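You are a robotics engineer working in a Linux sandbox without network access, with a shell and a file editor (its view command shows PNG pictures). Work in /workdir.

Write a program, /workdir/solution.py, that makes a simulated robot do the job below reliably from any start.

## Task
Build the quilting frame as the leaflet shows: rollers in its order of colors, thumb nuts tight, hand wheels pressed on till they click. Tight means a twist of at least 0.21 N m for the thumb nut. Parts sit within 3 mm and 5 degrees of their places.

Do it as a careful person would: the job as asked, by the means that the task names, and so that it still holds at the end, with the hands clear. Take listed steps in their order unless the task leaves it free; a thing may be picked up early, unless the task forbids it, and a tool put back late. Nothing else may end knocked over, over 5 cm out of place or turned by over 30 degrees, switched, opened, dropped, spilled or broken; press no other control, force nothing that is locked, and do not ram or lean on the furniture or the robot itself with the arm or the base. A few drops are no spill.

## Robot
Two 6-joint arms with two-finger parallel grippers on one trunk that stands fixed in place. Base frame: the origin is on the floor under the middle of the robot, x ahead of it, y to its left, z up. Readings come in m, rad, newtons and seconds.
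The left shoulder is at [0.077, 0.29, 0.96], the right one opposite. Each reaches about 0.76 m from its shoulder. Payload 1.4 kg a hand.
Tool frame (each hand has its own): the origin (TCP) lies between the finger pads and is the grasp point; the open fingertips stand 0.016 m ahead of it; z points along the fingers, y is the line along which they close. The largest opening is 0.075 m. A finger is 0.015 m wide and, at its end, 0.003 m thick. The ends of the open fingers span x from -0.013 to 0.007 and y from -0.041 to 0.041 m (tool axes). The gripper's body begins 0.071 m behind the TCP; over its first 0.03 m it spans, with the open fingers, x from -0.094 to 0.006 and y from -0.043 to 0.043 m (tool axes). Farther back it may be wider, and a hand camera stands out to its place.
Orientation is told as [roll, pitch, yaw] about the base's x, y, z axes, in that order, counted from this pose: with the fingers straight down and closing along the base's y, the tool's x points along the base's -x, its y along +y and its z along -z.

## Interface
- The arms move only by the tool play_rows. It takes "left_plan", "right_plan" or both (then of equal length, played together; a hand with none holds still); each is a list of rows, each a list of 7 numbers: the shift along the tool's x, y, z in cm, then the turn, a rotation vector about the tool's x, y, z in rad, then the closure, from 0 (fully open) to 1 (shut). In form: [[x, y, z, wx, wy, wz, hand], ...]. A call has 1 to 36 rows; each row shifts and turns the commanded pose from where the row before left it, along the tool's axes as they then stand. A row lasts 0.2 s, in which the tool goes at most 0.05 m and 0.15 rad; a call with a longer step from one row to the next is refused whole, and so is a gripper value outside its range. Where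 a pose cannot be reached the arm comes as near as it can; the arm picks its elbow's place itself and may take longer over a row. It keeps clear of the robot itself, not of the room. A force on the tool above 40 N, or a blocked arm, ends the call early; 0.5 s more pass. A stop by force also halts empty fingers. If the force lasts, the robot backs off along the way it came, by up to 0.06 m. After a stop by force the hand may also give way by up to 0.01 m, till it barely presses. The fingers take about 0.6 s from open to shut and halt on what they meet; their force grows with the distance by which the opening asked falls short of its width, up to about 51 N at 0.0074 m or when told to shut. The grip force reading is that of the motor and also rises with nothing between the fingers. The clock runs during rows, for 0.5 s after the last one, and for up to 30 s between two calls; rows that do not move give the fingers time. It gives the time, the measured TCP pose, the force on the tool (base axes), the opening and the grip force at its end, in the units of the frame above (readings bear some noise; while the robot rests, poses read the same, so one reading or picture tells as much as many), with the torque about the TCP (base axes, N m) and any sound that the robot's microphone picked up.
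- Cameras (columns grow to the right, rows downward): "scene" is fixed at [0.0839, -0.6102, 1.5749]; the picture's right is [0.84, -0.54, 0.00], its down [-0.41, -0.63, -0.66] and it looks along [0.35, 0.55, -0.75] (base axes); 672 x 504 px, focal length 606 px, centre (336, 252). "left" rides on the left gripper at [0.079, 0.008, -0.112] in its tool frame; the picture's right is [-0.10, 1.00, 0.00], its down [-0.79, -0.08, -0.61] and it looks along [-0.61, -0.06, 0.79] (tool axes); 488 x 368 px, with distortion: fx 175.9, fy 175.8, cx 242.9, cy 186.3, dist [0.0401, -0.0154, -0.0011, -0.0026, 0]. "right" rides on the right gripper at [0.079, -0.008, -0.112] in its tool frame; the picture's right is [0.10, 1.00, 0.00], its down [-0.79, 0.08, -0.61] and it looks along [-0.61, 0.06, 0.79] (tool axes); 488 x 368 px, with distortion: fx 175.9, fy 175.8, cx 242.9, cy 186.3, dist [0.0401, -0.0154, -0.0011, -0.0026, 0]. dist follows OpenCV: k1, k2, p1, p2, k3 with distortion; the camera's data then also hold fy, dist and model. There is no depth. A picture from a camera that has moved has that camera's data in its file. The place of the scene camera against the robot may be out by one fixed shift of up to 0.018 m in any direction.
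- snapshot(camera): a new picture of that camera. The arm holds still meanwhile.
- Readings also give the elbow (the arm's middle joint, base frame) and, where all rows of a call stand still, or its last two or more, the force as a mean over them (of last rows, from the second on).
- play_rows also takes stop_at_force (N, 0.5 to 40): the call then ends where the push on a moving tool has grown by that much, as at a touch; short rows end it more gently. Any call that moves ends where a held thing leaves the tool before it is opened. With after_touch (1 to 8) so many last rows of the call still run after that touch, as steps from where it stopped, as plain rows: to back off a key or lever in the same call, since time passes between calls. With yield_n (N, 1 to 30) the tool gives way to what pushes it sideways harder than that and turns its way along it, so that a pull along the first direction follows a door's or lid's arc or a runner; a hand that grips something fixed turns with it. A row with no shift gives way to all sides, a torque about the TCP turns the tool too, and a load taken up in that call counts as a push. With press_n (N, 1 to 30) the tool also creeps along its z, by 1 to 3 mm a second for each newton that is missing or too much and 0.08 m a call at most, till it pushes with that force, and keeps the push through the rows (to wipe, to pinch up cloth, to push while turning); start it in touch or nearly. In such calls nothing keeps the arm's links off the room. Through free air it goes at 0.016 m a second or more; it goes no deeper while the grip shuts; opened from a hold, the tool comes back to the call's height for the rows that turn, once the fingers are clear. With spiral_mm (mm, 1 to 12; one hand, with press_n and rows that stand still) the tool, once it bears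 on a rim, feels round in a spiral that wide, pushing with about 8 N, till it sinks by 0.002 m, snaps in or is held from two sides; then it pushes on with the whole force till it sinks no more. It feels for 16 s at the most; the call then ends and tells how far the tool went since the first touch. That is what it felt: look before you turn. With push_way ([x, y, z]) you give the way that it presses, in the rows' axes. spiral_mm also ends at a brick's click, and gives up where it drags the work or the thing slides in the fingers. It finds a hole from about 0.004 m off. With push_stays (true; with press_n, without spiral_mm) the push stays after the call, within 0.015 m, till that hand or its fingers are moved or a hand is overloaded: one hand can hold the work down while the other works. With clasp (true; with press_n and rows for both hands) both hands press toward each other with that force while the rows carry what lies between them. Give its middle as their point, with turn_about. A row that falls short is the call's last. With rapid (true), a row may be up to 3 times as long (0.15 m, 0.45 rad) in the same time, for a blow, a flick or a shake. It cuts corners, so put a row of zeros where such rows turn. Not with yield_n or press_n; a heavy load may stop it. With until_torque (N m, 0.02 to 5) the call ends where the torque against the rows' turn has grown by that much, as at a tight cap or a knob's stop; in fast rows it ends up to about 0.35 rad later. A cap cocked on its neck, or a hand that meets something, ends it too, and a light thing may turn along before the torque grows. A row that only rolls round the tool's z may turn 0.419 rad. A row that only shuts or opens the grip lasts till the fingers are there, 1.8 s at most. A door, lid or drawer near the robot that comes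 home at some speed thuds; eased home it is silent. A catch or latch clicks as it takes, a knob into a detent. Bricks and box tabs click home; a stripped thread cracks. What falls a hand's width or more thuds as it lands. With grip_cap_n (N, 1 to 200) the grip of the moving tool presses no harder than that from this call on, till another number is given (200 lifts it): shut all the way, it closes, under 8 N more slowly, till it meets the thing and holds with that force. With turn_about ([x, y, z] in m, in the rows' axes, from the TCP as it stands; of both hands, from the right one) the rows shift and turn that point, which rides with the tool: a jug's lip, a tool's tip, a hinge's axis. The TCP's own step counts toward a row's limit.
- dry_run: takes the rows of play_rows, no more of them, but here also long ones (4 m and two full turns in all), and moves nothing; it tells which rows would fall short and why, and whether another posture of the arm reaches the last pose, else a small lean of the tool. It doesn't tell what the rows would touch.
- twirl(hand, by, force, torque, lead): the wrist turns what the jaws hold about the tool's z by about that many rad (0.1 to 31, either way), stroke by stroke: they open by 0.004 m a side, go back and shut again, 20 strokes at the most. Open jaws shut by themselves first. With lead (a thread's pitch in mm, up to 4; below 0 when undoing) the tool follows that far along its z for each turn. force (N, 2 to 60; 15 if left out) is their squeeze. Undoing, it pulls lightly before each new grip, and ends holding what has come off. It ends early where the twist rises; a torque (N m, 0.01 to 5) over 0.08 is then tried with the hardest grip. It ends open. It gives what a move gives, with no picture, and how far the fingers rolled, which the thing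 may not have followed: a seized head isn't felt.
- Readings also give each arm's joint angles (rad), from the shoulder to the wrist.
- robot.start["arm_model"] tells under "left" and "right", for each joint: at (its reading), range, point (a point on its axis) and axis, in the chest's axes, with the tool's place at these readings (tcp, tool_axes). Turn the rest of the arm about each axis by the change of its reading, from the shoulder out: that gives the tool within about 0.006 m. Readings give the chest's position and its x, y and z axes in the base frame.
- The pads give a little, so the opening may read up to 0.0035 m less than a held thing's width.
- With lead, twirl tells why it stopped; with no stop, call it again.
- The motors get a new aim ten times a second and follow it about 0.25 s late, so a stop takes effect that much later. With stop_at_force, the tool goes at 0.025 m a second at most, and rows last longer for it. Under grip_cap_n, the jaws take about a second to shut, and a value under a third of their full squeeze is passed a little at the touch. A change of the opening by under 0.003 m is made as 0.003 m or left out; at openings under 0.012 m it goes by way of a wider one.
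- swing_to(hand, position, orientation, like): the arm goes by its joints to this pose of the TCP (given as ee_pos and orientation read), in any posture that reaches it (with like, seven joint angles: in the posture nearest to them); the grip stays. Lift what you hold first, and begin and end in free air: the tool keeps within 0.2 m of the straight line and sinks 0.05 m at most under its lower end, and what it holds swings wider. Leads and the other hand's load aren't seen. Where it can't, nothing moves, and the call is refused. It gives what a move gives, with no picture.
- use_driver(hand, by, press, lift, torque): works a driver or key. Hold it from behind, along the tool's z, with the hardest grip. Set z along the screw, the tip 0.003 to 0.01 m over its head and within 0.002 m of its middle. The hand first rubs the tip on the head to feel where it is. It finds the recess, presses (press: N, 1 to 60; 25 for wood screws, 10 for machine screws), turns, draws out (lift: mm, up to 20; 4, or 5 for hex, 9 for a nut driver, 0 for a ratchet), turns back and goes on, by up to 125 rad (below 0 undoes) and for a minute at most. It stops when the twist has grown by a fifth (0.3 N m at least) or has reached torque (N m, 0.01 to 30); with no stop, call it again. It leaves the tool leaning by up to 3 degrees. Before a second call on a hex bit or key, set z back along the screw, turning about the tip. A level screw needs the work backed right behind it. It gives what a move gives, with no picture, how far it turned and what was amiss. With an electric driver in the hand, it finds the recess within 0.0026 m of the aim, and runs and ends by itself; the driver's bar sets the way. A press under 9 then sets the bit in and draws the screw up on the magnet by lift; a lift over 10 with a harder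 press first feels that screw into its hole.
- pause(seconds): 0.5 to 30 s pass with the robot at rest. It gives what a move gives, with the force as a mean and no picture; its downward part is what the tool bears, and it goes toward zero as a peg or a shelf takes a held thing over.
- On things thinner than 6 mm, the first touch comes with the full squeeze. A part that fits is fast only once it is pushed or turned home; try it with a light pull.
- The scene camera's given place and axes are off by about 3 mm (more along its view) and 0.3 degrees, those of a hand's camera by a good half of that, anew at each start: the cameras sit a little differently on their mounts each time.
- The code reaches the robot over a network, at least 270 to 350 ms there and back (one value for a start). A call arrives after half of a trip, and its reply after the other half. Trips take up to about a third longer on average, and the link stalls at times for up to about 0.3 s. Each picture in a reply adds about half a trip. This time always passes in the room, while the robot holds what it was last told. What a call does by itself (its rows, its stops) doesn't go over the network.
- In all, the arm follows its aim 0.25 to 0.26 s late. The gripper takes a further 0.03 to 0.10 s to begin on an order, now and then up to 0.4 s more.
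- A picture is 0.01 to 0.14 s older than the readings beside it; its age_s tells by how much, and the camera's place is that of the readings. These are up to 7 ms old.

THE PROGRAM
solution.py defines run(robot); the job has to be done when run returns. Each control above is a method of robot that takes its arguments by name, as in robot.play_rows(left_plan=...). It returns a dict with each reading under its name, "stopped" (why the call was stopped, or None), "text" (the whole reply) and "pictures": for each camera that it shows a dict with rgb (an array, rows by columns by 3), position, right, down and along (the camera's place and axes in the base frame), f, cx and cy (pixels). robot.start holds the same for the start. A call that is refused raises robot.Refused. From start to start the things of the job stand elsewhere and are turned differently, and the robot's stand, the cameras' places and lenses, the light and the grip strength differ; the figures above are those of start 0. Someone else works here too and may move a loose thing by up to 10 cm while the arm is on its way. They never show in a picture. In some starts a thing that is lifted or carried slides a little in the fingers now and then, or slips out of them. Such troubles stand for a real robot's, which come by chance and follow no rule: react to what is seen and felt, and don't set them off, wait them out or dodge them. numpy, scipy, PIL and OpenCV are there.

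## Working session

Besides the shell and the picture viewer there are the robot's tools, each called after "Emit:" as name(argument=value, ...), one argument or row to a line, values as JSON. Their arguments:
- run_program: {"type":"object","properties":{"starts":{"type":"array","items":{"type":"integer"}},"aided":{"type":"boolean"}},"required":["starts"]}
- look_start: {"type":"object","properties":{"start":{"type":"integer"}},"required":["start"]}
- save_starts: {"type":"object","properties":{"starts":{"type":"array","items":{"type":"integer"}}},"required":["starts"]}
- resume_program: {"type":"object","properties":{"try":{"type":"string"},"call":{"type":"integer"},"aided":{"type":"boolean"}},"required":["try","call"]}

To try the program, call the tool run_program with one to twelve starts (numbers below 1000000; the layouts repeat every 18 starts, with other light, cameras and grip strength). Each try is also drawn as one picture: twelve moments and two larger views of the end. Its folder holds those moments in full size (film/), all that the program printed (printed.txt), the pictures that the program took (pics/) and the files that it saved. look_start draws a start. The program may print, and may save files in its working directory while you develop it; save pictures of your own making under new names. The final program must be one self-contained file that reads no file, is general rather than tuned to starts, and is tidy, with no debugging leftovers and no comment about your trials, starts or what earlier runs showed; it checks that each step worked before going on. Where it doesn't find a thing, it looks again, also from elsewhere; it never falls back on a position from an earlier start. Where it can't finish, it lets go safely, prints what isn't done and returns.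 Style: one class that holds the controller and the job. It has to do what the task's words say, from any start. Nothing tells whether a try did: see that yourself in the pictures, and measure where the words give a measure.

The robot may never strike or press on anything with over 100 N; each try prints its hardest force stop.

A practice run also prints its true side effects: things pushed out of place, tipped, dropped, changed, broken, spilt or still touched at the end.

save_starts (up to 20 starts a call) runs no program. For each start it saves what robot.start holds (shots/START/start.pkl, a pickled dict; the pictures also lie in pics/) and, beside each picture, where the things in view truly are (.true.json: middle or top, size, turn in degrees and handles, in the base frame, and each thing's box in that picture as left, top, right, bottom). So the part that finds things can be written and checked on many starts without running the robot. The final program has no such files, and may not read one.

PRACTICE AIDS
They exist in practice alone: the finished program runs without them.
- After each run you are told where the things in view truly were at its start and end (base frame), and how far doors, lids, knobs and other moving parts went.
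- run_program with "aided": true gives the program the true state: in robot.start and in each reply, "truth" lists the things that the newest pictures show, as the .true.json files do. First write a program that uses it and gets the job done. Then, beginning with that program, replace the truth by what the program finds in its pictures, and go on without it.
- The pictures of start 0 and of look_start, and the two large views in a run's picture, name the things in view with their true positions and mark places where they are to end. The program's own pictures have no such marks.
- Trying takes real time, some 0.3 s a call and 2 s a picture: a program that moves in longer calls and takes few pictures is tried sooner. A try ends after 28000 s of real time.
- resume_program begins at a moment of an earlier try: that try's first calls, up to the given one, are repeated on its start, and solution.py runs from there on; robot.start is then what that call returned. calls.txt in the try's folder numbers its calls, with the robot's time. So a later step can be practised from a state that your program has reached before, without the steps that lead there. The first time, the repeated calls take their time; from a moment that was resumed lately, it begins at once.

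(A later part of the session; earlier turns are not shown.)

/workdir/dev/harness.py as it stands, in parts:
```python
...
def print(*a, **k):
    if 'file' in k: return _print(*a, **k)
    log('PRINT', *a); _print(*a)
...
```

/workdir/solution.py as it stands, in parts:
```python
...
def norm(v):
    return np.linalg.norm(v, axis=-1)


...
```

Emit:
run_program(
  starts=[174,175,176,177,178,179,180,181,182,191],
  aided=false,
)

```text
start 174: the program ran to its end; ended at 3193 s after 1310 calls; force stops 0; side effects: none; picture: runs/044_start174/film.png
truly, at the start (base frame, m): frame base middle [0.56, 0.002, 0.792], turned -89.0 degrees; side cheek middle [0.501, -0.181, 0.767], turned -82.0 degrees; cap rail middle [0.569, -0.305, 0.747], turned -88.0 degrees; side cheek middle [0.533, -0.244, 0.767], turned -94.0 degrees; cap rail middle [0.606, -0.349, 0.747], turned -91.0 degrees; orange roller middle [0.55, 0.175, 0.76], turned -93.0 degrees; white roller middle [0.555, 0.279, 0.76], turned -93.0 degrees; blue roller middle [0.552, 0.227, 0.76], turned -93.0 degrees; washer middle [0.439, 0.413, 0.756], turned 25.0 degrees; washer middle [0.488, 0.436, 0.756], turned 25.0 degrees; washer middle [0.537, 0.458, 0.756], turned 25.0 degrees; washer middle [0.586, 0.481, 0.756], turned 25.0 degrees; hand wheel middle [0.467, 0.347, 0.749], turned -1.0 degrees; hand wheel middle [0.55, 0.346, 0.749], turned -21.0 degrees; hand wheel middle [0.657, 0.352, 0.749], turned 8.0 degrees; thumb nut middle [0.448, -0.363, 0.748], turned -36.0 degrees
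truly, at the end (base frame, m): frame base middle [0.565, 0.001, 0.792], turned -90.0 degrees; side cheek middle [0.564, -0.099, 0.785], turned -91.0 degrees; cap rail middle [0.564, 0.1, 0.82], turned -90.0 degrees; side cheek middle [0.566, 0.101, 0.785], turned -90.0 degrees; cap rail middle [0.563, -0.099, 0.82], turned -91.0 degrees; orange roller middle [0.507, -0.005, 0.806], turned 0.0 degrees; white roller middle [0.565, -0.005, 0.806], turned 180.0 degrees; blue roller middle [0.623, -0.006, 0.806], turned 180.0 degrees; washer middle [0.657, -0.1, 0.828], turned -37.0 degrees; washer middle [0.471, -0.098, 0.828], turned 7.0 degrees; washer middle [0.473, 0.102, 0.828], turned -38.0 degrees; hand wheel middle [0.564, -0.119, 0.806], turned 179.0 degrees; hand wheel middle [0.622, -0.119, 0.806], turned 180.0 degrees; hand wheel middle [0.507, -0.119, 0.806], turned 0.0 degrees; thumb nut middle [0.472, 0.102, 0.837], turned -14.0 degrees; thumb nut middle [0.657, -0.099, 0.837], turned 29.0 degrees
Mishap: an arm did not get through: stopped in row 6 (right hand): the held thing left the tool; the commanded pose is now the measured one.
Mishap: the rail is no longer in its place.
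Mishap: an arm did not get through: stopped in row 6 (right hand): the held thing left the tool; the commanded pose is now the measured one.
The washer catches on its way in.
The nut catches on its way in.
The wheel catches on its way in.
The quilting frame is built.

start 175: the program ran to its end; ended at 3314 s after 1415 calls; force stops 0; side effects: none; picture: runs/044_start175/film.png
truly, at the start (base frame, m): frame base middle [0.534, -0.014, 0.792], turned -95.0 degrees; side cheek middle [0.545, -0.179, 0.767], turned -89.0 degrees; cap rail middle [0.58, -0.316, 0.747], turned -91.0 degrees; side cheek middle [0.504, -0.24, 0.767], turned -87.0 degrees; cap rail middle [0.519, -0.367, 0.747], turned -92.0 degrees; orange roller middle [0.558, 0.177, 0.76], turned -93.0 degrees; white roller middle [0.564, 0.28, 0.76], turned -93.0 degrees; blue roller middle [0.561, 0.229, 0.76], turned -93.0 degrees; washer middle [0.446, 0.46, 0.756], turned -15.0 degrees; washer middle [0.499, 0.446, 0.756], turned -15.0 degrees; washer middle [0.551, 0.432, 0.756], turned -15.0 degrees; washer middle [0.603, 0.419, 0.756], turned -15.0 degrees; hand wheel middle [0.447, 0.352, 0.749], turned -23.0 degrees; hand wheel middle [0.564, 0.35, 0.749], turned 5.0 degrees; hand wheel middle [0.674, 0.352, 0.749], turned 15.0 degrees; thumb nut middle [0.422, -0.42, 0.748], turned -18.0 degrees
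truly, at the end (base frame, m): frame base middle [0.537, -0.016, 0.792], turned -96.0 degrees; side cheek middle [0.528, -0.115, 0.785], turned -96.0 degrees; cap rail middle [0.546, 0.083, 0.82], turned -96.0 degrees; side cheek middle [0.546, 0.085, 0.785], turned -96.0 degrees; cap rail middle [0.527, -0.116, 0.82], turned -96.0 degrees; orange roller middle [0.478, -0.017, 0.806], turned -5.0 degrees; white roller middle [0.536, -0.023, 0.806], turned 175.0 degrees; blue roller middle [0.594, -0.028, 0.806], turned -5.0 degrees; washer middle [0.454, 0.092, 0.828], turned -45.0 degrees; washer middle [0.639, 0.074, 0.828], turned -37.0 degrees; hand wheel middle [0.468, -0.13, 0.806], turned 175.0 degrees; hand wheel middle [0.584, -0.141, 0.806], turned -5.0 degrees; hand wheel middle [0.525, -0.136, 0.806], turned 174.0 degrees; thumb nut middle [0.434, -0.107, 0.837], turned 3.0 degrees; thumb nut middle [0.62, -0.125, 0.837], turned 26.0 degrees; thumb nut middle [0.639, 0.074, 0.837], turned 45.0 degrees
The washer catches on its way in.
The washer catches on its way in.
The washer catches on its way in.
Mishap: the washer is no longer in its place.
The washer catches on its way in.
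The washer catches on its way in.
The washer catches on its way in.
The washer catches on its way in.
The washer catches on its way in.
The washer catches on its way in.
The washer catches on its way in.
The washer catches on its way in.
The washer catches on its way in.
The washer catches on its way in.
The washer catches on its way in.
Mishap: the washer does not go in.
The nut catches on its way in.
The nut catches on its way in.
The quilting frame is built.

start 176: the program ran to its end; ended at 3261 s after 1379 calls; force stops 0; side effects: none; picture: runs/044_start176/film.png
truly, at the start (base frame, m): frame base middle [0.56, -0.015, 0.792], turned -90.0 degrees; side cheek middle [0.539, -0.2, 0.767], turned -85.0 degrees; cap rail middle [0.515, -0.29, 0.747], turned -89.0 degrees; side cheek middle [0.56, -0.246, 0.767], turned -90.0 degrees; cap rail middle [0.581, -0.333, 0.747], turned -89.0 degrees; orange roller middle [0.552, 0.169, 0.76], turned -86.0 degrees; white roller middle [0.545, 0.273, 0.76], turned -86.0 degrees; blue roller middle [0.548, 0.221, 0.76], turned -86.0 degrees; washer middle [0.48, 0.458, 0.756], turned -13.0 degrees; washer middle [0.532, 0.446, 0.756], turned -13.0 degrees; washer middle [0.585, 0.433, 0.756], turned -13.0 degrees; washer middle [0.637, 0.421, 0.756], turned -13.0 degrees; hand wheel middle [0.446, 0.348, 0.749], turned 7.0 degrees; hand wheel middle [0.498, 0.352, 0.749], turned -6.0 degrees; hand wheel middle [0.62, 0.352, 0.749], turned 25.0 degrees; thumb nut middle [0.421, -0.397, 0.748], turned -10.0 degrees
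truly, at the end (base frame, m): frame base middle [0.563, -0.015, 0.792], turned -91.0 degrees; side cheek middle [0.565, 0.085, 0.785], turned 89.0 degrees; cap rail middle [0.563, 0.084, 0.82], turned -91.0 degrees; side cheek middle [0.561, -0.114, 0.785], turned -91.0 degrees; cap rail middle [0.561, -0.114, 0.82], turned -91.0 degrees; orange roller middle [0.505, -0.021, 0.806], turned -1.0 degrees; white roller middle [0.563, -0.022, 0.806], turned 179.0 degrees; blue roller middle [0.621, -0.023, 0.806], turned -1.0 degrees; washer middle [0.469, -0.114, 0.828], turned -30.0 degrees; washer middle [0.471, 0.086, 0.828], turned -44.0 degrees; hand wheel middle [0.502, -0.135, 0.806], turned 179.0 degrees; hand wheel middle [0.619, -0.136, 0.806], turned 178.0 degrees; hand wheel middle [0.561, -0.135, 0.806], turned -1.0 degrees; thumb nut middle [0.469, -0.114, 0.837], turned 29.0 degrees; thumb nut middle [0.655, -0.116, 0.837], turned -10.0 degrees; thumb nut middle [0.657, 0.084, 0.837], turned 33.0 degrees
Mishap: an arm did not get through: stopped in row 14 (right hand): the held thing left the tool; the commanded pose is now the measured one.
Mishap: the rail is no longer in its place.
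Mishap: an arm did not get through: stopped in row 6 (right hand): the held thing left the tool; the commanded pose is now the measured one.
The washer catches on its way in.
The washer catches on its way in.
The washer catches on its way in.
Mishap: the fingers miss a nut.
Mishap: the fingers miss a nut.
The wheel catches on its way in.
The quilting frame is built.

start 177: the program ran to its end; ended at 3000 s after 1258 calls; force stops 0; side effects: none; picture: runs/044_start177/film.png
truly, at the start (base frame, m): frame base middle [0.559, -0.008, 0.792], turned -88.0 degrees; side cheek middle [0.546, -0.185, 0.767], turned -97.0 degrees; cap rail middle [0.536, -0.314, 0.747], turned -86.0 degrees; side cheek middle [0.527, -0.262, 0.767], turned -89.0 degrees; cap rail middle [0.56, -0.358, 0.747], turned -90.0 degrees; orange roller middle [0.563, 0.167, 0.76], turned -90.0 degrees; white roller middle [0.563, 0.271, 0.76], turned -90.0 degrees; blue roller middle [0.563, 0.219, 0.76], turned -90.0 degrees; washer middle [0.479, 0.406, 0.756], turned 37.0 degrees; washer middle [0.522, 0.439, 0.756], turned 37.0 degrees; washer middle [0.565, 0.472, 0.756], turned 37.0 degrees; washer middle [0.608, 0.505, 0.756], turned 37.0 degrees; hand wheel middle [0.428, 0.328, 0.749], turned -10.0 degrees; hand wheel middle [0.546, 0.336, 0.749], turned -1.0 degrees; hand wheel middle [0.657, 0.337, 0.749], turned 22.0 degrees; thumb nut middle [0.456, -0.43, 0.748], turned -1.0 degrees
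truly, at the end (base frame, m): frame base middle [0.562, -0.008, 0.792], turned -89.0 degrees; side cheek middle [0.563, -0.108, 0.785], turned -89.0 degrees; cap rail middle [0.559, 0.091, 0.82], turned -89.0 degrees; side cheek middle [0.559, 0.091, 0.785], turned -89.0 degrees; cap rail middle [0.563, -0.108, 0.82], turned -89.0 degrees; orange roller middle [0.504, -0.016, 0.806], turned 1.0 degrees; white roller middle [0.562, -0.015, 0.806], turned 1.0 degrees; blue roller middle [0.619, -0.014, 0.806], turned 1.0 degrees; washer middle [0.653, 0.094, 0.828], turned 4.0 degrees; washer middle [0.468, 0.089, 0.828], turned -31.0 degrees; hand wheel middle [0.506, -0.13, 0.806], turned 1.0 degrees; hand wheel middle [0.564, -0.129, 0.806], turned -179.0 degrees; hand wheel middle [0.622, -0.128, 0.806], turned -179.0 degrees; thumb nut middle [0.472, -0.11, 0.837], turned 57.0 degrees; thumb nut middle [0.657, -0.106, 0.837], turned 32.0 degrees; thumb nut middle [0.467, 0.09, 0.837], turned 56.0 degrees
Mishap: an arm did not get through: stopped in row 5 (right hand): the held thing left the tool; the commanded pose is now the measured one.
The blue catches on its way in.
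The washer catches on its way in.
The nut catches on its way in.
The nut catches on its way in.
The quilting frame is built.

start 178: the program ran to its end; ended at 3060 s after 1322 calls; force stops 0; side effects: none; picture: runs/044_start178/film.png
truly, at the start (base frame, m): frame base middle [0.556, -0.01, 0.792], turned -91.0 degrees; side cheek middle [0.543, -0.182, 0.767], turned -88.0 degrees; cap rail middle [0.555, -0.309, 0.747], turned -92.0 degrees; side cheek middle [0.566, -0.244, 0.767], turned -81.0 degrees; cap rail middle [0.55, -0.359, 0.747], turned -88.0 degrees; orange roller middle [0.572, 0.174, 0.76], turned -92.0 degrees; white roller middle [0.576, 0.278, 0.76], turned -92.0 degrees; blue roller middle [0.574, 0.226, 0.76], turned -92.0 degrees; washer middle [0.445, 0.455, 0.756], turned -12.0 degrees; washer middle [0.497, 0.444, 0.756], turned -12.0 degrees; washer middle [0.55, 0.432, 0.756], turned -12.0 degrees; washer middle [0.603, 0.421, 0.756], turned -12.0 degrees; hand wheel middle [0.416, 0.324, 0.749], turned -2.0 degrees; hand wheel middle [0.556, 0.35, 0.749], turned -28.0 degrees; hand wheel middle [0.65, 0.357, 0.749], turned -32.0 degrees; thumb nut middle [0.44, -0.421, 0.748], turned -17.0 degrees
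truly, at the end (base frame, m): frame base middle [0.559, -0.007, 0.792], turned -91.0 degrees; side cheek middle [0.555, -0.106, 0.785], turned -92.0 degrees; cap rail middle [0.56, 0.093, 0.82], turned -91.0 degrees; side cheek middle [0.56, 0.094, 0.785], turned -91.0 degrees; cap rail middle [0.555, -0.107, 0.82], turned -91.0 degrees; orange roller middle [0.5, -0.012, 0.806], turned -1.0 degrees; white roller middle [0.557, -0.013, 0.806], turned 179.0 degrees; blue roller middle [0.615, -0.015, 0.806], turned -1.0 degrees; washer middle [0.469, 0.096, 0.828], turned -2.0 degrees; washer middle [0.653, 0.091, 0.828], turned -42.0 degrees; hand wheel middle [0.497, -0.125, 0.806], turned 179.0 degrees; hand wheel middle [0.613, -0.128, 0.806], turned 179.0 degrees; hand wheel middle [0.554, -0.127, 0.806], turned 179.0 degrees; thumb nut middle [0.463, -0.104, 0.837], turned 21.0 degrees; thumb nut middle [0.649, -0.109, 0.837], turned 3.0 degrees; thumb nut middle [0.468, 0.095, 0.837], turned 37.0 degrees
The cheek catches on its way in.
The cheek catches on its way in.
The rail catches on its way in.
The rail catches on its way in.
The rail catches on its way in.
The nut catches on its way in.
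The wheel catches on its way in.
The quilting frame is built.

start 179: the program ran to its end; ended at 1721 s after 675 calls; force stops 0; side effects: none; picture: runs/044_start179/film.png
truly, at the start (base frame, m): frame base middle [0.551, -0.014, 0.792], turned -94.0 degrees; side cheek middle [0.529, -0.198, 0.767], turned -95.0 degrees; cap rail middle [0.539, -0.298, 0.747], turned -93.0 degrees; side cheek middle [0.56, -0.252, 0.767], turned -89.0 degrees; cap rail middle [0.527, -0.372, 0.747], turned -91.0 degrees; orange roller middle [0.575, 0.17, 0.76], turned -88.0 degrees; white roller middle [0.572, 0.274, 0.76], turned -88.0 degrees; blue roller middle [0.573, 0.222, 0.76], turned -88.0 degrees; washer middle [0.41, 0.436, 0.756], turned -1.0 degrees; washer middle [0.464, 0.435, 0.756], turned -1.0 degrees; washer middle [0.518, 0.434, 0.756], turned -1.0 degrees; washer middle [0.572, 0.433, 0.756], turned -1.0 degrees; hand wheel middle [0.411, 0.314, 0.749], turned 24.0 degrees; hand wheel middle [0.525, 0.337, 0.749], turned -15.0 degrees; hand wheel middle [0.646, 0.374, 0.749], turned -14.0 degrees; thumb nut middle [0.47, -0.425, 0.748], turned 5.0 degrees
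truly, at the end (base frame, m): frame base middle [0.494, -0.056, 0.792], turned -100.0 degrees; side cheek middle [0.511, 0.044, 0.785], turned -100.0 degrees; cap rail middle [0.478, -0.156, 0.82], turned -100.0 degrees; side cheek middle [0.479, -0.155, 0.785], turned -100.0 degrees; cap rail middle [0.511, 0.044, 0.82], turned -100.0 degrees; orange roller middle [0.436, -0.054, 0.806], turned -9.0 degrees; white roller middle [0.494, -0.063, 0.806], turned -9.0 degrees; blue roller middle [0.551, -0.071, 0.806], turned 171.0 degrees; washer middle [0.415, 0.476, 0.744], turned -20.0 degrees; washer middle [0.419, 0.059, 0.828], turned -6.0 degrees; washer middle [0.569, -0.17, 0.828], turned -61.0 degrees; washer middle [0.602, 0.027, 0.828], turned -42.0 degrees; hand wheel middle [0.411, 0.314, 0.749], turned 24.0 degrees; hand wheel middle [0.525, 0.337, 0.749], turned -15.0 degrees; hand wheel middle [0.646, 0.374, 0.749], turned -14.0 degrees; thumb nut middle [0.47, -0.425, 0.748], turned 5.0 degrees
The washer catches on its way in.
Mishap: the fingers shut to 0.0000 m on the washer.
Mishap: no washer is to be found.
Mishap: no washer is to be found.
Mishap: no washer is to be found.
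Mishap: no washer is to be found.
Mishap: no washer is to be found.
Mishap: no washer is to be found.
Giving up: no washer is to be found.
Not done: washer, nut, nut, nut, nut, wheel, wheel, wheel.

start 180: the program ran to its end; ended at 2949 s after 1265 calls; force stops 0; side effects: none; picture: runs/044_start180/film.png
truly, at the start (base frame, m): frame base middle [0.548, -0.017, 0.792], turned -86.0 degrees; side cheek middle [0.537, -0.19, 0.767], turned -87.0 degrees; cap rail middle [0.533, -0.309, 0.747], turned -87.0 degrees; side cheek middle [0.545, -0.259, 0.767], turned -86.0 degrees; cap rail middle [0.507, -0.365, 0.747], turned -95.0 degrees; orange roller middle [0.551, 0.154, 0.76], turned -89.0 degrees; white roller middle [0.551, 0.258, 0.76], turned -89.0 degrees; blue roller middle [0.551, 0.206, 0.76], turned -89.0 degrees; washer middle [0.492, 0.433, 0.756], turned -6.0 degrees; washer middle [0.546, 0.427, 0.756], turned -6.0 degrees; washer middle [0.6, 0.421, 0.756], turned -6.0 degrees; washer middle [0.653, 0.415, 0.756], turned -6.0 degrees; hand wheel middle [0.418, 0.333, 0.749], turned 0.0 degrees; hand wheel middle [0.572, 0.337, 0.749], turned 7.0 degrees; hand wheel middle [0.691, 0.352, 0.749], turned 23.0 degrees; thumb nut middle [0.481, -0.429, 0.748], turned -30.0 degrees
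truly, at the end (base frame, m): frame base middle [0.552, -0.019, 0.792], turned -86.0 degrees; side cheek middle [0.558, -0.119, 0.785], turned -87.0 degrees; cap rail middle [0.557, -0.119, 0.82], turned -86.0 degrees; side cheek middle [0.546, 0.082, 0.785], turned -86.0 degrees; cap rail middle [0.544, 0.081, 0.82], turned -86.0 degrees; orange roller middle [0.495, -0.028, 0.806], turned 4.0 degrees; white roller middle [0.553, -0.025, 0.806], turned -177.0 degrees; blue roller middle [0.61, -0.021, 0.806], turned 3.0 degrees; washer middle [0.466, -0.125, 0.828], turned -70.0 degrees; washer middle [0.452, 0.074, 0.828], turned -40.0 degrees; hand wheel middle [0.502, -0.142, 0.806], turned -176.0 degrees; hand wheel middle [0.617, -0.135, 0.806], turned -177.0 degrees; hand wheel middle [0.559, -0.138, 0.806], turned 5.0 degrees; thumb nut middle [0.651, -0.113, 0.837], turned -4.0 degrees; thumb nut middle [0.465, -0.125, 0.837], turned 36.0 degrees; thumb nut middle [0.452, 0.075, 0.837], turned 26.0 degrees
The rail catches on its way in.
The rail catches on its way in.
The nut catches on its way in.
The nut catches on its way in.
The nut catches on its way in.
The quilting frame is built.

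start 181: the program ran to its end; ended at 3297 s after 1420 calls; force stops 0; side effects: none; picture: runs/044_start181/film.png
truly, at the start (base frame, m): frame base middle [0.542, -0.01, 0.792], turned -93.0 degrees; side cheek middle [0.496, -0.189, 0.767], turned -89.0 degrees; cap rail middle [0.538, -0.312, 0.747], turned -87.0 degrees; side cheek middle [0.56, -0.253, 0.767], turned -86.0 degrees; cap rail middle [0.593, -0.366, 0.747], turned -86.0 degrees; orange roller middle [0.563, 0.167, 0.76], turned -90.0 degrees; white roller middle [0.563, 0.271, 0.76], turned -90.0 degrees; blue roller middle [0.563, 0.219, 0.76], turned -90.0 degrees; washer middle [0.431, 0.463, 0.756], turned -6.0 degrees; washer middle [0.484, 0.457, 0.756], turned -6.0 degrees; washer middle [0.538, 0.451, 0.756], turned -6.0 degrees; washer middle [0.592, 0.445, 0.756], turned -6.0 degrees; hand wheel middle [0.467, 0.345, 0.749], turned -3.0 degrees; hand wheel middle [0.552, 0.38, 0.749], turned 14.0 degrees; hand wheel middle [0.705, 0.339, 0.749], turned 6.0 degrees; thumb nut middle [0.428, -0.396, 0.748], turned -2.0 degrees
truly, at the end (base frame, m): frame base middle [0.542, -0.012, 0.792], turned -94.0 degrees; side cheek middle [0.55, 0.087, 0.785], turned -94.0 degrees; cap rail middle [0.548, 0.087, 0.82], turned -94.0 degrees; side cheek middle [0.535, -0.11, 0.785], turned -94.0 degrees; cap rail middle [0.535, -0.111, 0.82], turned -94.0 degrees; orange roller middle [0.484, -0.014, 0.806], turned -4.0 degrees; white roller middle [0.542, -0.018, 0.806], turned 176.0 degrees; blue roller middle [0.6, -0.022, 0.806], turned -4.0 degrees; washer middle [0.457, 0.094, 0.828], turned -37.0 degrees; washer middle [0.641, 0.081, 0.828], turned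 -36.0 degrees; hand wheel middle [0.534, -0.132, 0.806], turned -4.0 degrees; hand wheel middle [0.591, -0.135, 0.806], turned -4.0 degrees; hand wheel middle [0.475, -0.128, 0.806], turned 176.0 degrees; thumb nut middle [0.629, -0.118, 0.837], turned 18.0 degrees; thumb nut middle [0.456, 0.094, 0.837], turned 38.0 degrees; thumb nut middle [0.642, 0.082, 0.837], turned 6.0 degrees
The cheek catches on its way in.
The washer catches on its way in.
The washer catches on its way in.
The washer catches on its way in.
The washer catches on its way in.
The washer catches on its way in.
The washer catches on its way in.
The washer catches on its way in.
The washer catches on its way in.
The washer catches on its way in.
The washer catches on its way in.
The washer catches on its way in.
Mishap: the washer does not go in.
The washer catches on its way in.
The wheel catches on its way in.
The quilting frame is built.

start 182: the program ran to its end; ended at 3054 s after 1263 calls; force stops 0; side effects: none; picture: runs/044_start182/film.png
truly, at the start (base frame, m): frame base middle [0.559, -0.009, 0.792], turned -92.0 degrees; side cheek middle [0.54, -0.191, 0.767], turned -85.0 degrees; cap rail middle [0.597, -0.315, 0.747], turned -90.0 degrees; side cheek middle [0.56, -0.246, 0.767], turned -90.0 degrees; cap rail middle [0.543, -0.366, 0.747], turned -88.0 degrees; orange roller middle [0.563, 0.167, 0.76], turned -90.0 degrees; white roller middle [0.563, 0.271, 0.76], turned -90.0 degrees; blue roller middle [0.563, 0.219, 0.76], turned -90.0 degrees; washer middle [0.442, 0.421, 0.756], turned -8.0 degrees; washer middle [0.496, 0.413, 0.756], turned -8.0 degrees; washer middle [0.549, 0.406, 0.756], turned -8.0 degrees; washer middle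 [0.603, 0.398, 0.756], turned -8.0 degrees; hand wheel middle [0.422, 0.341, 0.749], turned 3.0 degrees; hand wheel middle [0.546, 0.338, 0.749], turned -5.0 degrees; hand wheel middle [0.737, 0.354, 0.749], turned -27.0 degrees; thumb nut middle [0.448, -0.42, 0.748], turned 3.0 degrees
truly, at the end (base frame, m): frame base middle [0.562, -0.009, 0.792], turned -93.0 degrees; side cheek middle [0.558, -0.108, 0.785], turned -93.0 degrees; cap rail middle [0.566, 0.09, 0.82], turned -93.0 degrees; side cheek middle [0.568, 0.092, 0.785], turned -93.0 degrees; cap rail middle [0.556, -0.109, 0.82], turned -93.0 degrees; orange roller middle [0.505, -0.013, 0.806], turned -3.0 degrees; white roller middle [0.563, -0.016, 0.806], turned 177.0 degrees; blue roller middle [0.62, -0.018, 0.806], turned -3.0 degrees; washer middle [0.465, -0.104, 0.828], turned -56.0 degrees; washer middle [0.474, 0.096, 0.828], turned -44.0 degrees; hand wheel middle [0.557, -0.129, 0.806], turned 177.0 degrees; hand wheel middle [0.614, -0.132, 0.806], turned -3.0 degrees; hand wheel middle [0.5, -0.126, 0.806], turned 177.0 degrees; thumb nut middle [0.465, -0.104, 0.837], turned 20.0 degrees; thumb nut middle [0.65, -0.113, 0.837], turned 12.0 degrees; thumb nut middle [0.474, 0.095, 0.837], turned 19.0 degrees
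The cheek catches on its way in.
The cheek catches on its way in.
Mishap: the rail is no longer in its place.
The nut catches on its way in.
The wheel catches on its way in.
The quilting frame is built.

start 191: the program ran to its end; ended at 4401 s after 1649 calls; force stops 0; side effects: none; picture: runs/044_start191/film.png
truly, at the start (base frame, m): frame base middle [0.379, -0.393, 0.792], turned -138.0 degrees; side cheek middle [0.269, -0.525, 0.767], turned -136.0 degrees; cap rail middle [0.157, -0.585, 0.747], turned -132.0 degrees; side cheek middle [0.197, -0.536, 0.767], turned -143.0 degrees; cap rail middle [0.088, -0.604, 0.747], turned -135.0 degrees; orange roller middle [0.504, -0.259, 0.76], turned -137.0 degrees; white roller middle [0.58, -0.187, 0.76], turned -137.0 degrees; blue roller middle [0.542, -0.223, 0.76], turned -137.0 degrees; washer middle [0.606, 0.021, 0.756], turned -42.0 degrees; washer middle [0.646, -0.015, 0.756], turned -42.0 degrees; washer middle [0.686, -0.052, 0.756], turned -42.0 degrees; washer middle [0.726, -0.088, 0.756], turned -42.0 degrees; hand wheel middle [0.572, -0.079, 0.749], turned -73.0 degrees; hand wheel middle [0.751, -0.231, 0.749], turned -11.0 degrees; hand wheel middle [0.706, -0.29, 0.749], turned -73.0 degrees; thumb nut middle [0.024, -0.612, 0.748], turned -22.0 degrees
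truly, at the end (base frame, m): frame base middle [0.356, -0.36, 0.792], turned -127.0 degrees; side cheek middle [0.297, -0.441, 0.785], turned -127.0 degrees; cap rail middle [0.415, -0.279, 0.82], turned -127.0 degrees; side cheek middle [0.417, -0.279, 0.785], turned -127.0 degrees; cap rail middle [0.296, -0.441, 0.82], turned -127.0 degrees; orange roller middle [0.306, -0.331, 0.806], turned -37.0 degrees; white roller middle [0.353, -0.365, 0.806], turned -36.0 degrees; blue roller middle [0.4, -0.401, 0.806], turned -37.0 degrees; washer middle [0.341, -0.225, 0.828], turned -36.0 degrees; washer middle [0.49, -0.336, 0.828], turned -53.0 degrees; washer middle [0.371, -0.496, 0.828], turned -99.0 degrees; hand wheel middle [0.332, -0.492, 0.806], turned 143.0 degrees; hand wheel middle [0.238, -0.422, 0.806], turned 143.0 degrees; hand wheel middle [0.285, -0.457, 0.806], turned 144.0 degrees; thumb nut middle [0.341, -0.225, 0.837], turned 64.0 degrees; thumb nut middle [0.49, -0.336, 0.837], turned 23.0 degrees
Mishap: the fingers shut to 0.0000 m on the washer.
Mishap: the washer is no longer in its place.
Mishap: the washer is no longer in its place.
Mishap: no washer is to be found.
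Mishap: the washer is no longer in its place.
Mishap: the washer is no longer in its place.
Mishap: the washer is no longer in its place.
Mishap: no washer is to be found.
The nut catches on its way in.
The nut catches on its way in.
Mishap: an arm did not get through: right hand out of reach, approached as far as the arm can.
Mishap: the nut is no longer in its place.
Mishap: the wheel is no longer in its place.
The wheel catches on its way in.
Mishap: an arm did not get through: right hand out of reach, approached as far as the arm can.
Mishap: an arm did not get through: right hand out of reach, approached as far as the arm can.
Mishap: an arm did not get through: right hand out of reach, approached as far as the arm can.
The wheel catches on its way in.
The quilting frame is built.
```

```bash
cd /workdir; cmp solution.py runs/044_start191/solution.py && echo "solution.py is the one that ran"; grep -n "STUD_X\b.*=\|NOTCHES.*=\|^TIGHT\|TIGHT.*=" src/*.py | head -5 | cut -c1-170; python3 - <<'EOF'
import numpy as np
# true end poses as reported by run 044: base (x,y,deg); c cheeks, r rails, o rollers (orange, white, blue); w washers, n nuts, h wheels
D={174:dict(b=(.565,.001,-90),c=[(.564,-.099,-91),(.566,.101,-90)],r=[(.564,.1,-90),(.563,-.099,-91)],o=[(.507,-.005,0),(.565,-.005,180),(.623,-.006,180)],s=[(.657,-.1),(.471,-.098),(.473,.102),(.472,.102),(.657,-.099)],h=[(.507,-.119),(.564,-.119),(.622,-.119)]),
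175:dict(b=(.537,-.016,-96),c=[(.528,-.115,-96),(.546,.085,-96)],r=[(.546,.083,-96),(.527,-.116,-96)],o=[(.478,-.017,-5),(.536,-.023,175),(.594,-.028,-5)],s=[(.454,.092),(.639,.074),(.434,-.107),(.62,-.125)],h=[(.468,-.13),(.525,-.136),(.584,-.141)]),
176:dict(b=(.563,-.015,-91),c=[(.565,.085,89),(.561,-.114,-91)],r=[(.563,.084,-91),(.561,-.114,-91)],o=[(.505,-.021,-1),(.563,-.022,179),(.621,-.023,-1)],s=[(.469,-.114),(.471,.086),(.655,-.116),(.657,.084)],h=[(.502,-.135),(.561,-.135),(.619,-.136)]),
177:dict(b=(.562,-.008,-89),c=[(.563,-.108,-89),(.559,.091,-89)],r=[(.559,.091,-89),(.563,-.108,-89)],o=[(.504,-.016,1),(.562,-.015,1),(.619,-.014,1)],s=[(.653,.094),(.468,.089),(.472,-.11),(.657,-.106),(.467,.09)],h=[(.506,-.13),(.564,-.129),(.622,-.128)]),
178:dict(b=(.559,-.007,-91),c=[(.555,-.106,-92),(.56,.094,-91)],r=[(.56,.093,-91),(.555,-.107,-91)],o=[(.5,-.012,-1),(.557,-.013,179),(.615,-.015,-1)],s=[(.469,.096),(.653,.091),(.463,-.104),(.649,-.109),(.468,.095)],h=[(.497,-.125),(.554,-.127),(.613,-.128)]),
180:dict(b=(.552,-.019,-86),c=[(.558,-.119,-87),(.546,.082,-86)],r=[(.557,-.119,-86),(.544,.081,-86)],o=[(.495,-.028,4),(.553,-.025,-177),(.61,-.021,3)],s=[(.466,-.125),(.452,.074),(.651,-.113),(.465,-.125),(.452,.075)],h=[(.502,-.142),(.559,-.138),(.617,-.135)]),
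181:dict(b=(.542,-.012,-94),c=[(.55,.087,-94),(.535,-.11,-94)],r=[(.548,.087,-94),(.535,-.111,-94)],o=[(.484,-.014,-4),(.542,-.018,176),(.6,-.022,-4)],s=[(.457,.094),(.641,.081),(.629,-.118),(.456,.094),(.642,.082)],h=[(.475,-.128),(.534,-.132),(.591,-.135)]),
182:dict(b=(.562,-.009,-93),c=[(.558,-.108,-93),(.568,.092,-93)],r=[(.566,.09,-93),(.556,-.109,-93)],o=[(.505,-.013,-3),(.563,-.016,177),(.62,-.018,-3)],s=[(.465,-.104),(.474,.096),(.65,-.113),(.474,.095)],h=[(.5,-.126),(.557,-.129),(.614,-.132)]),
191:dict(b=(.356,-.36,-127),c=[(.297,-.441,-127),(.417,-.279,-127)],r=[(.415,-.279,-127),(.296,-.441,-127)],o=[(.306,-.331,-37),(.353,-.365,-36),(.4,-.401,-37)],s=[(.341,-.225),(.49,-.336),(.371,-.496)],h=[(.238,-.422),(.285,-.457),(.332,-.492)])}
for k,d in D.items():
    a=np.radians(d['b'][2]+90); R=np.array([[np.cos(a),np.sin(a)],[-np.sin(a),np.cos(a)]]); L=lambda p:R@(np.array(p[:2])-d['b'][:2])
    e=lambda ps,gs:max(min(np.linalg.norm(L(p)-g) for g in gs) for p in ps)*1e3
    ang=max(abs((p[2]-d['b'][2]+45)%90-45) for p in d['c']+d['r']+d['o'])
    ro=max(np.linalg.norm(L(p)-(x,-.0065)) for p,x in zip(d['o'],(-.058,0,.058)))*1e3
    print(k,'cheeks/rails %.1f rollers %.1f washers/nuts %.1f wheels %.1f mm; angle %d; wheel-to-roller'%(e(d['c']+d['r'],[(0,.1),(0,-.1)]),ro,e(d['s'],[(x,y) for x in(-.093,.093) for y in(-.1,.1)]),e(d['h'],[(x,-.1205) for x in(-.058,0,.058)]),ang),[round(1e3*np.linalg.norm(np.subtract(h,o[:2]))) for h,o in zip(d['h'],d['o'])])
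EOF
grep -c "held thing left" runs/044_*/printed.txt
```

```text
solution.py is the one that ran
src/b_shapes.py:25:STUD_X, STUD_Y = 0.093, 0.1
src/b_shapes.py:28:NOTCHES, NOTCH_DEPTH = (-0.058, 0, 0.058), 0.0125
src/d_reach.py:166:THREAD, PITCH, TIGHT = 0.006, 0.001, 0.21
174 cheeks/rails 2.0 rollers 0.5 washers/nuts 1.4 wheels 1.1 mm; angle 1; wheel-to-roller [114, 114, 113]
175 cheeks/rails 2.1 rollers 0.9 washers/nuts 1.5 wheels 2.1 mm; angle 1; wheel-to-roller [113, 114, 113]
176 cheeks/rails 2.0 rollers 0.5 washers/nuts 1.0 wheels 1.0 mm; angle 0; wheel-to-roller [114, 113, 113]
177 cheeks/rails 1.6 rollers 1.2 washers/nuts 1.5 wheels 0.5 mm; angle 0; wheel-to-roller [114, 114, 114]
178 cheeks/rails 2.5 rollers 2.0 washers/nuts 1.9 wheels 2.9 mm; angle 1; wheel-to-roller [113, 114, 113]
180 cheeks/rails 2.0 rollers 1.6 washers/nuts 1.2 wheels 1.9 mm; angle 1; wheel-to-roller [114, 113, 114]
181 cheeks/rails 1.8 rollers 0.8 washers/nuts 1.2 wheels 1.3 mm; angle 0; wheel-to-roller [114, 114, 113]
182 cheeks/rails 1.5 rollers 1.4 washers/nuts 1.1 wheels 2.2 mm; angle 0; wheel-to-roller [113, 113, 114]
191 cheeks/rails 1.6 rollers 1.8 washers/nuts 1.2 wheels 2.4 mm; angle 1; wheel-to-roller [114, 114, 114]
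runs/044_start174/printed.txt:2
runs/044_start175/printed.txt:0
runs/044_start176/printed.txt:2
runs/044_start177/printed.txt:1
runs/044_start178/printed.txt:0
runs/044_start179/printed.txt:0
runs/044_start180/printed.txt:0
runs/044_start181/printed.txt:0
runs/044_start182/printed.txt:0
runs/044_start191/printed.txt:0
```

View /workdir/runs/044_start179/film.png

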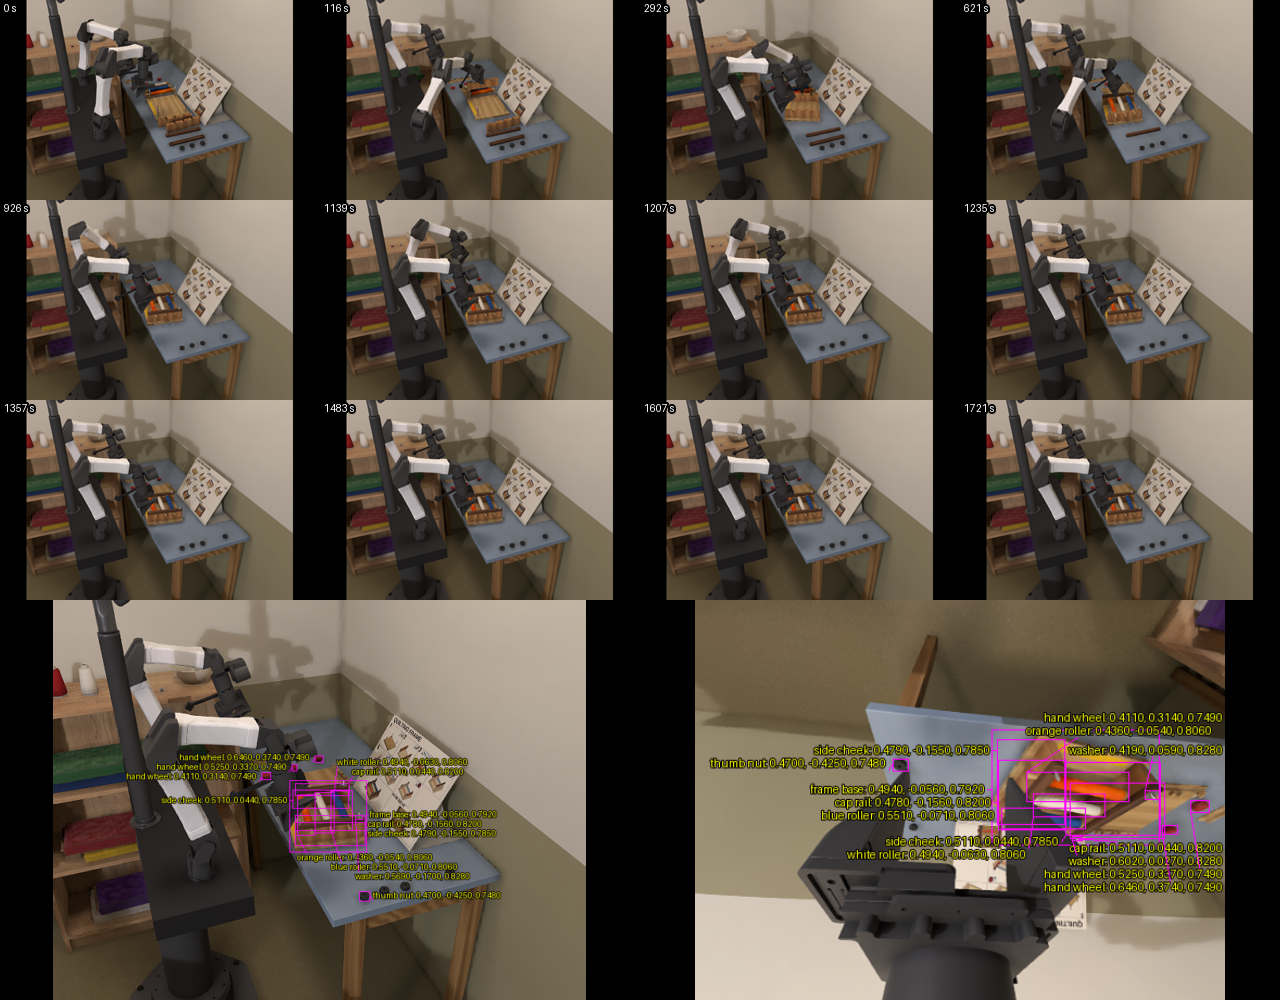

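View /workdir/runs/044_start191/film.png

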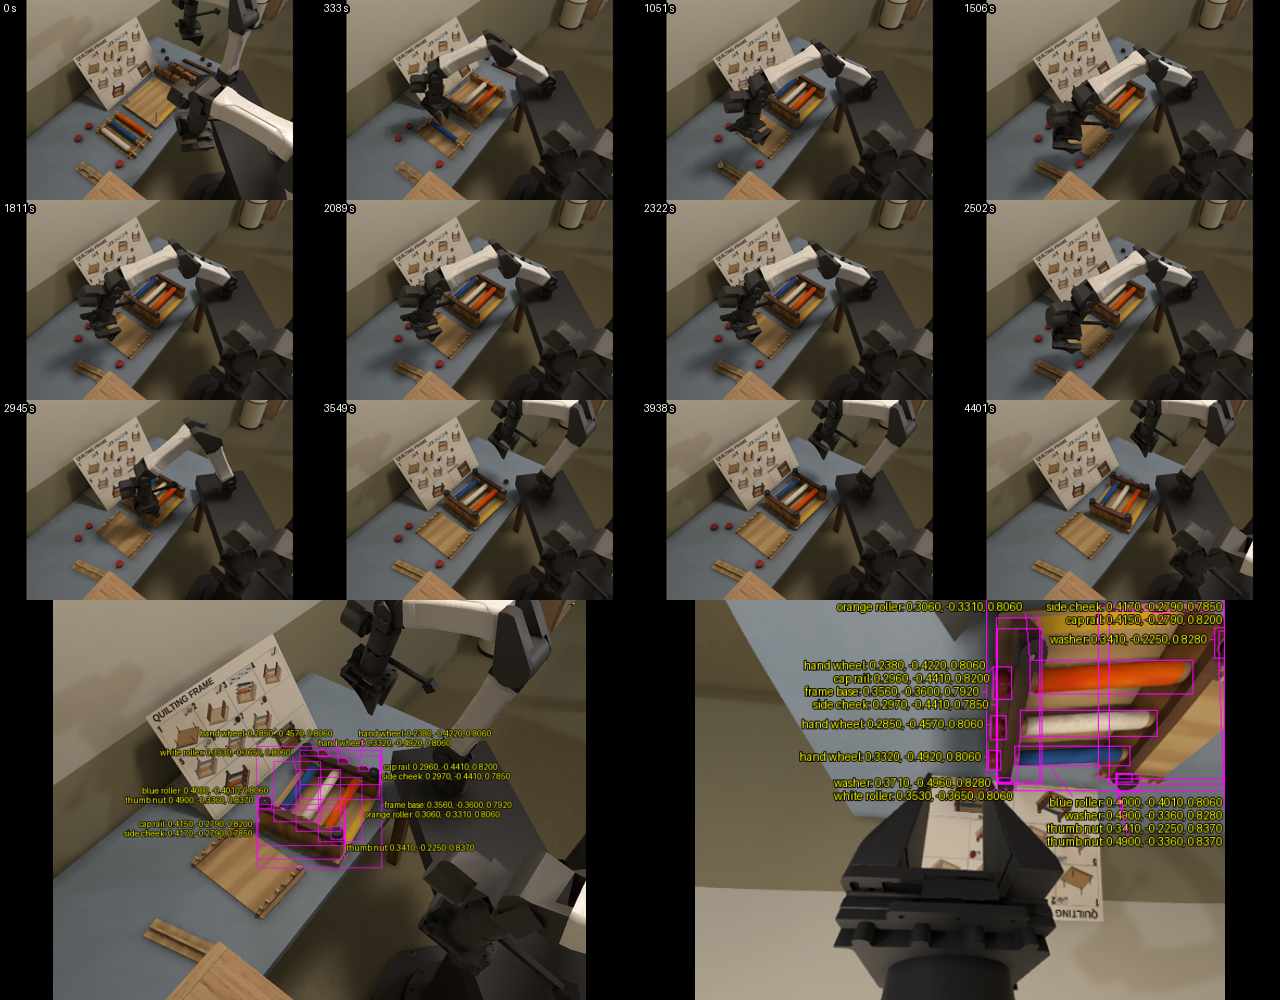

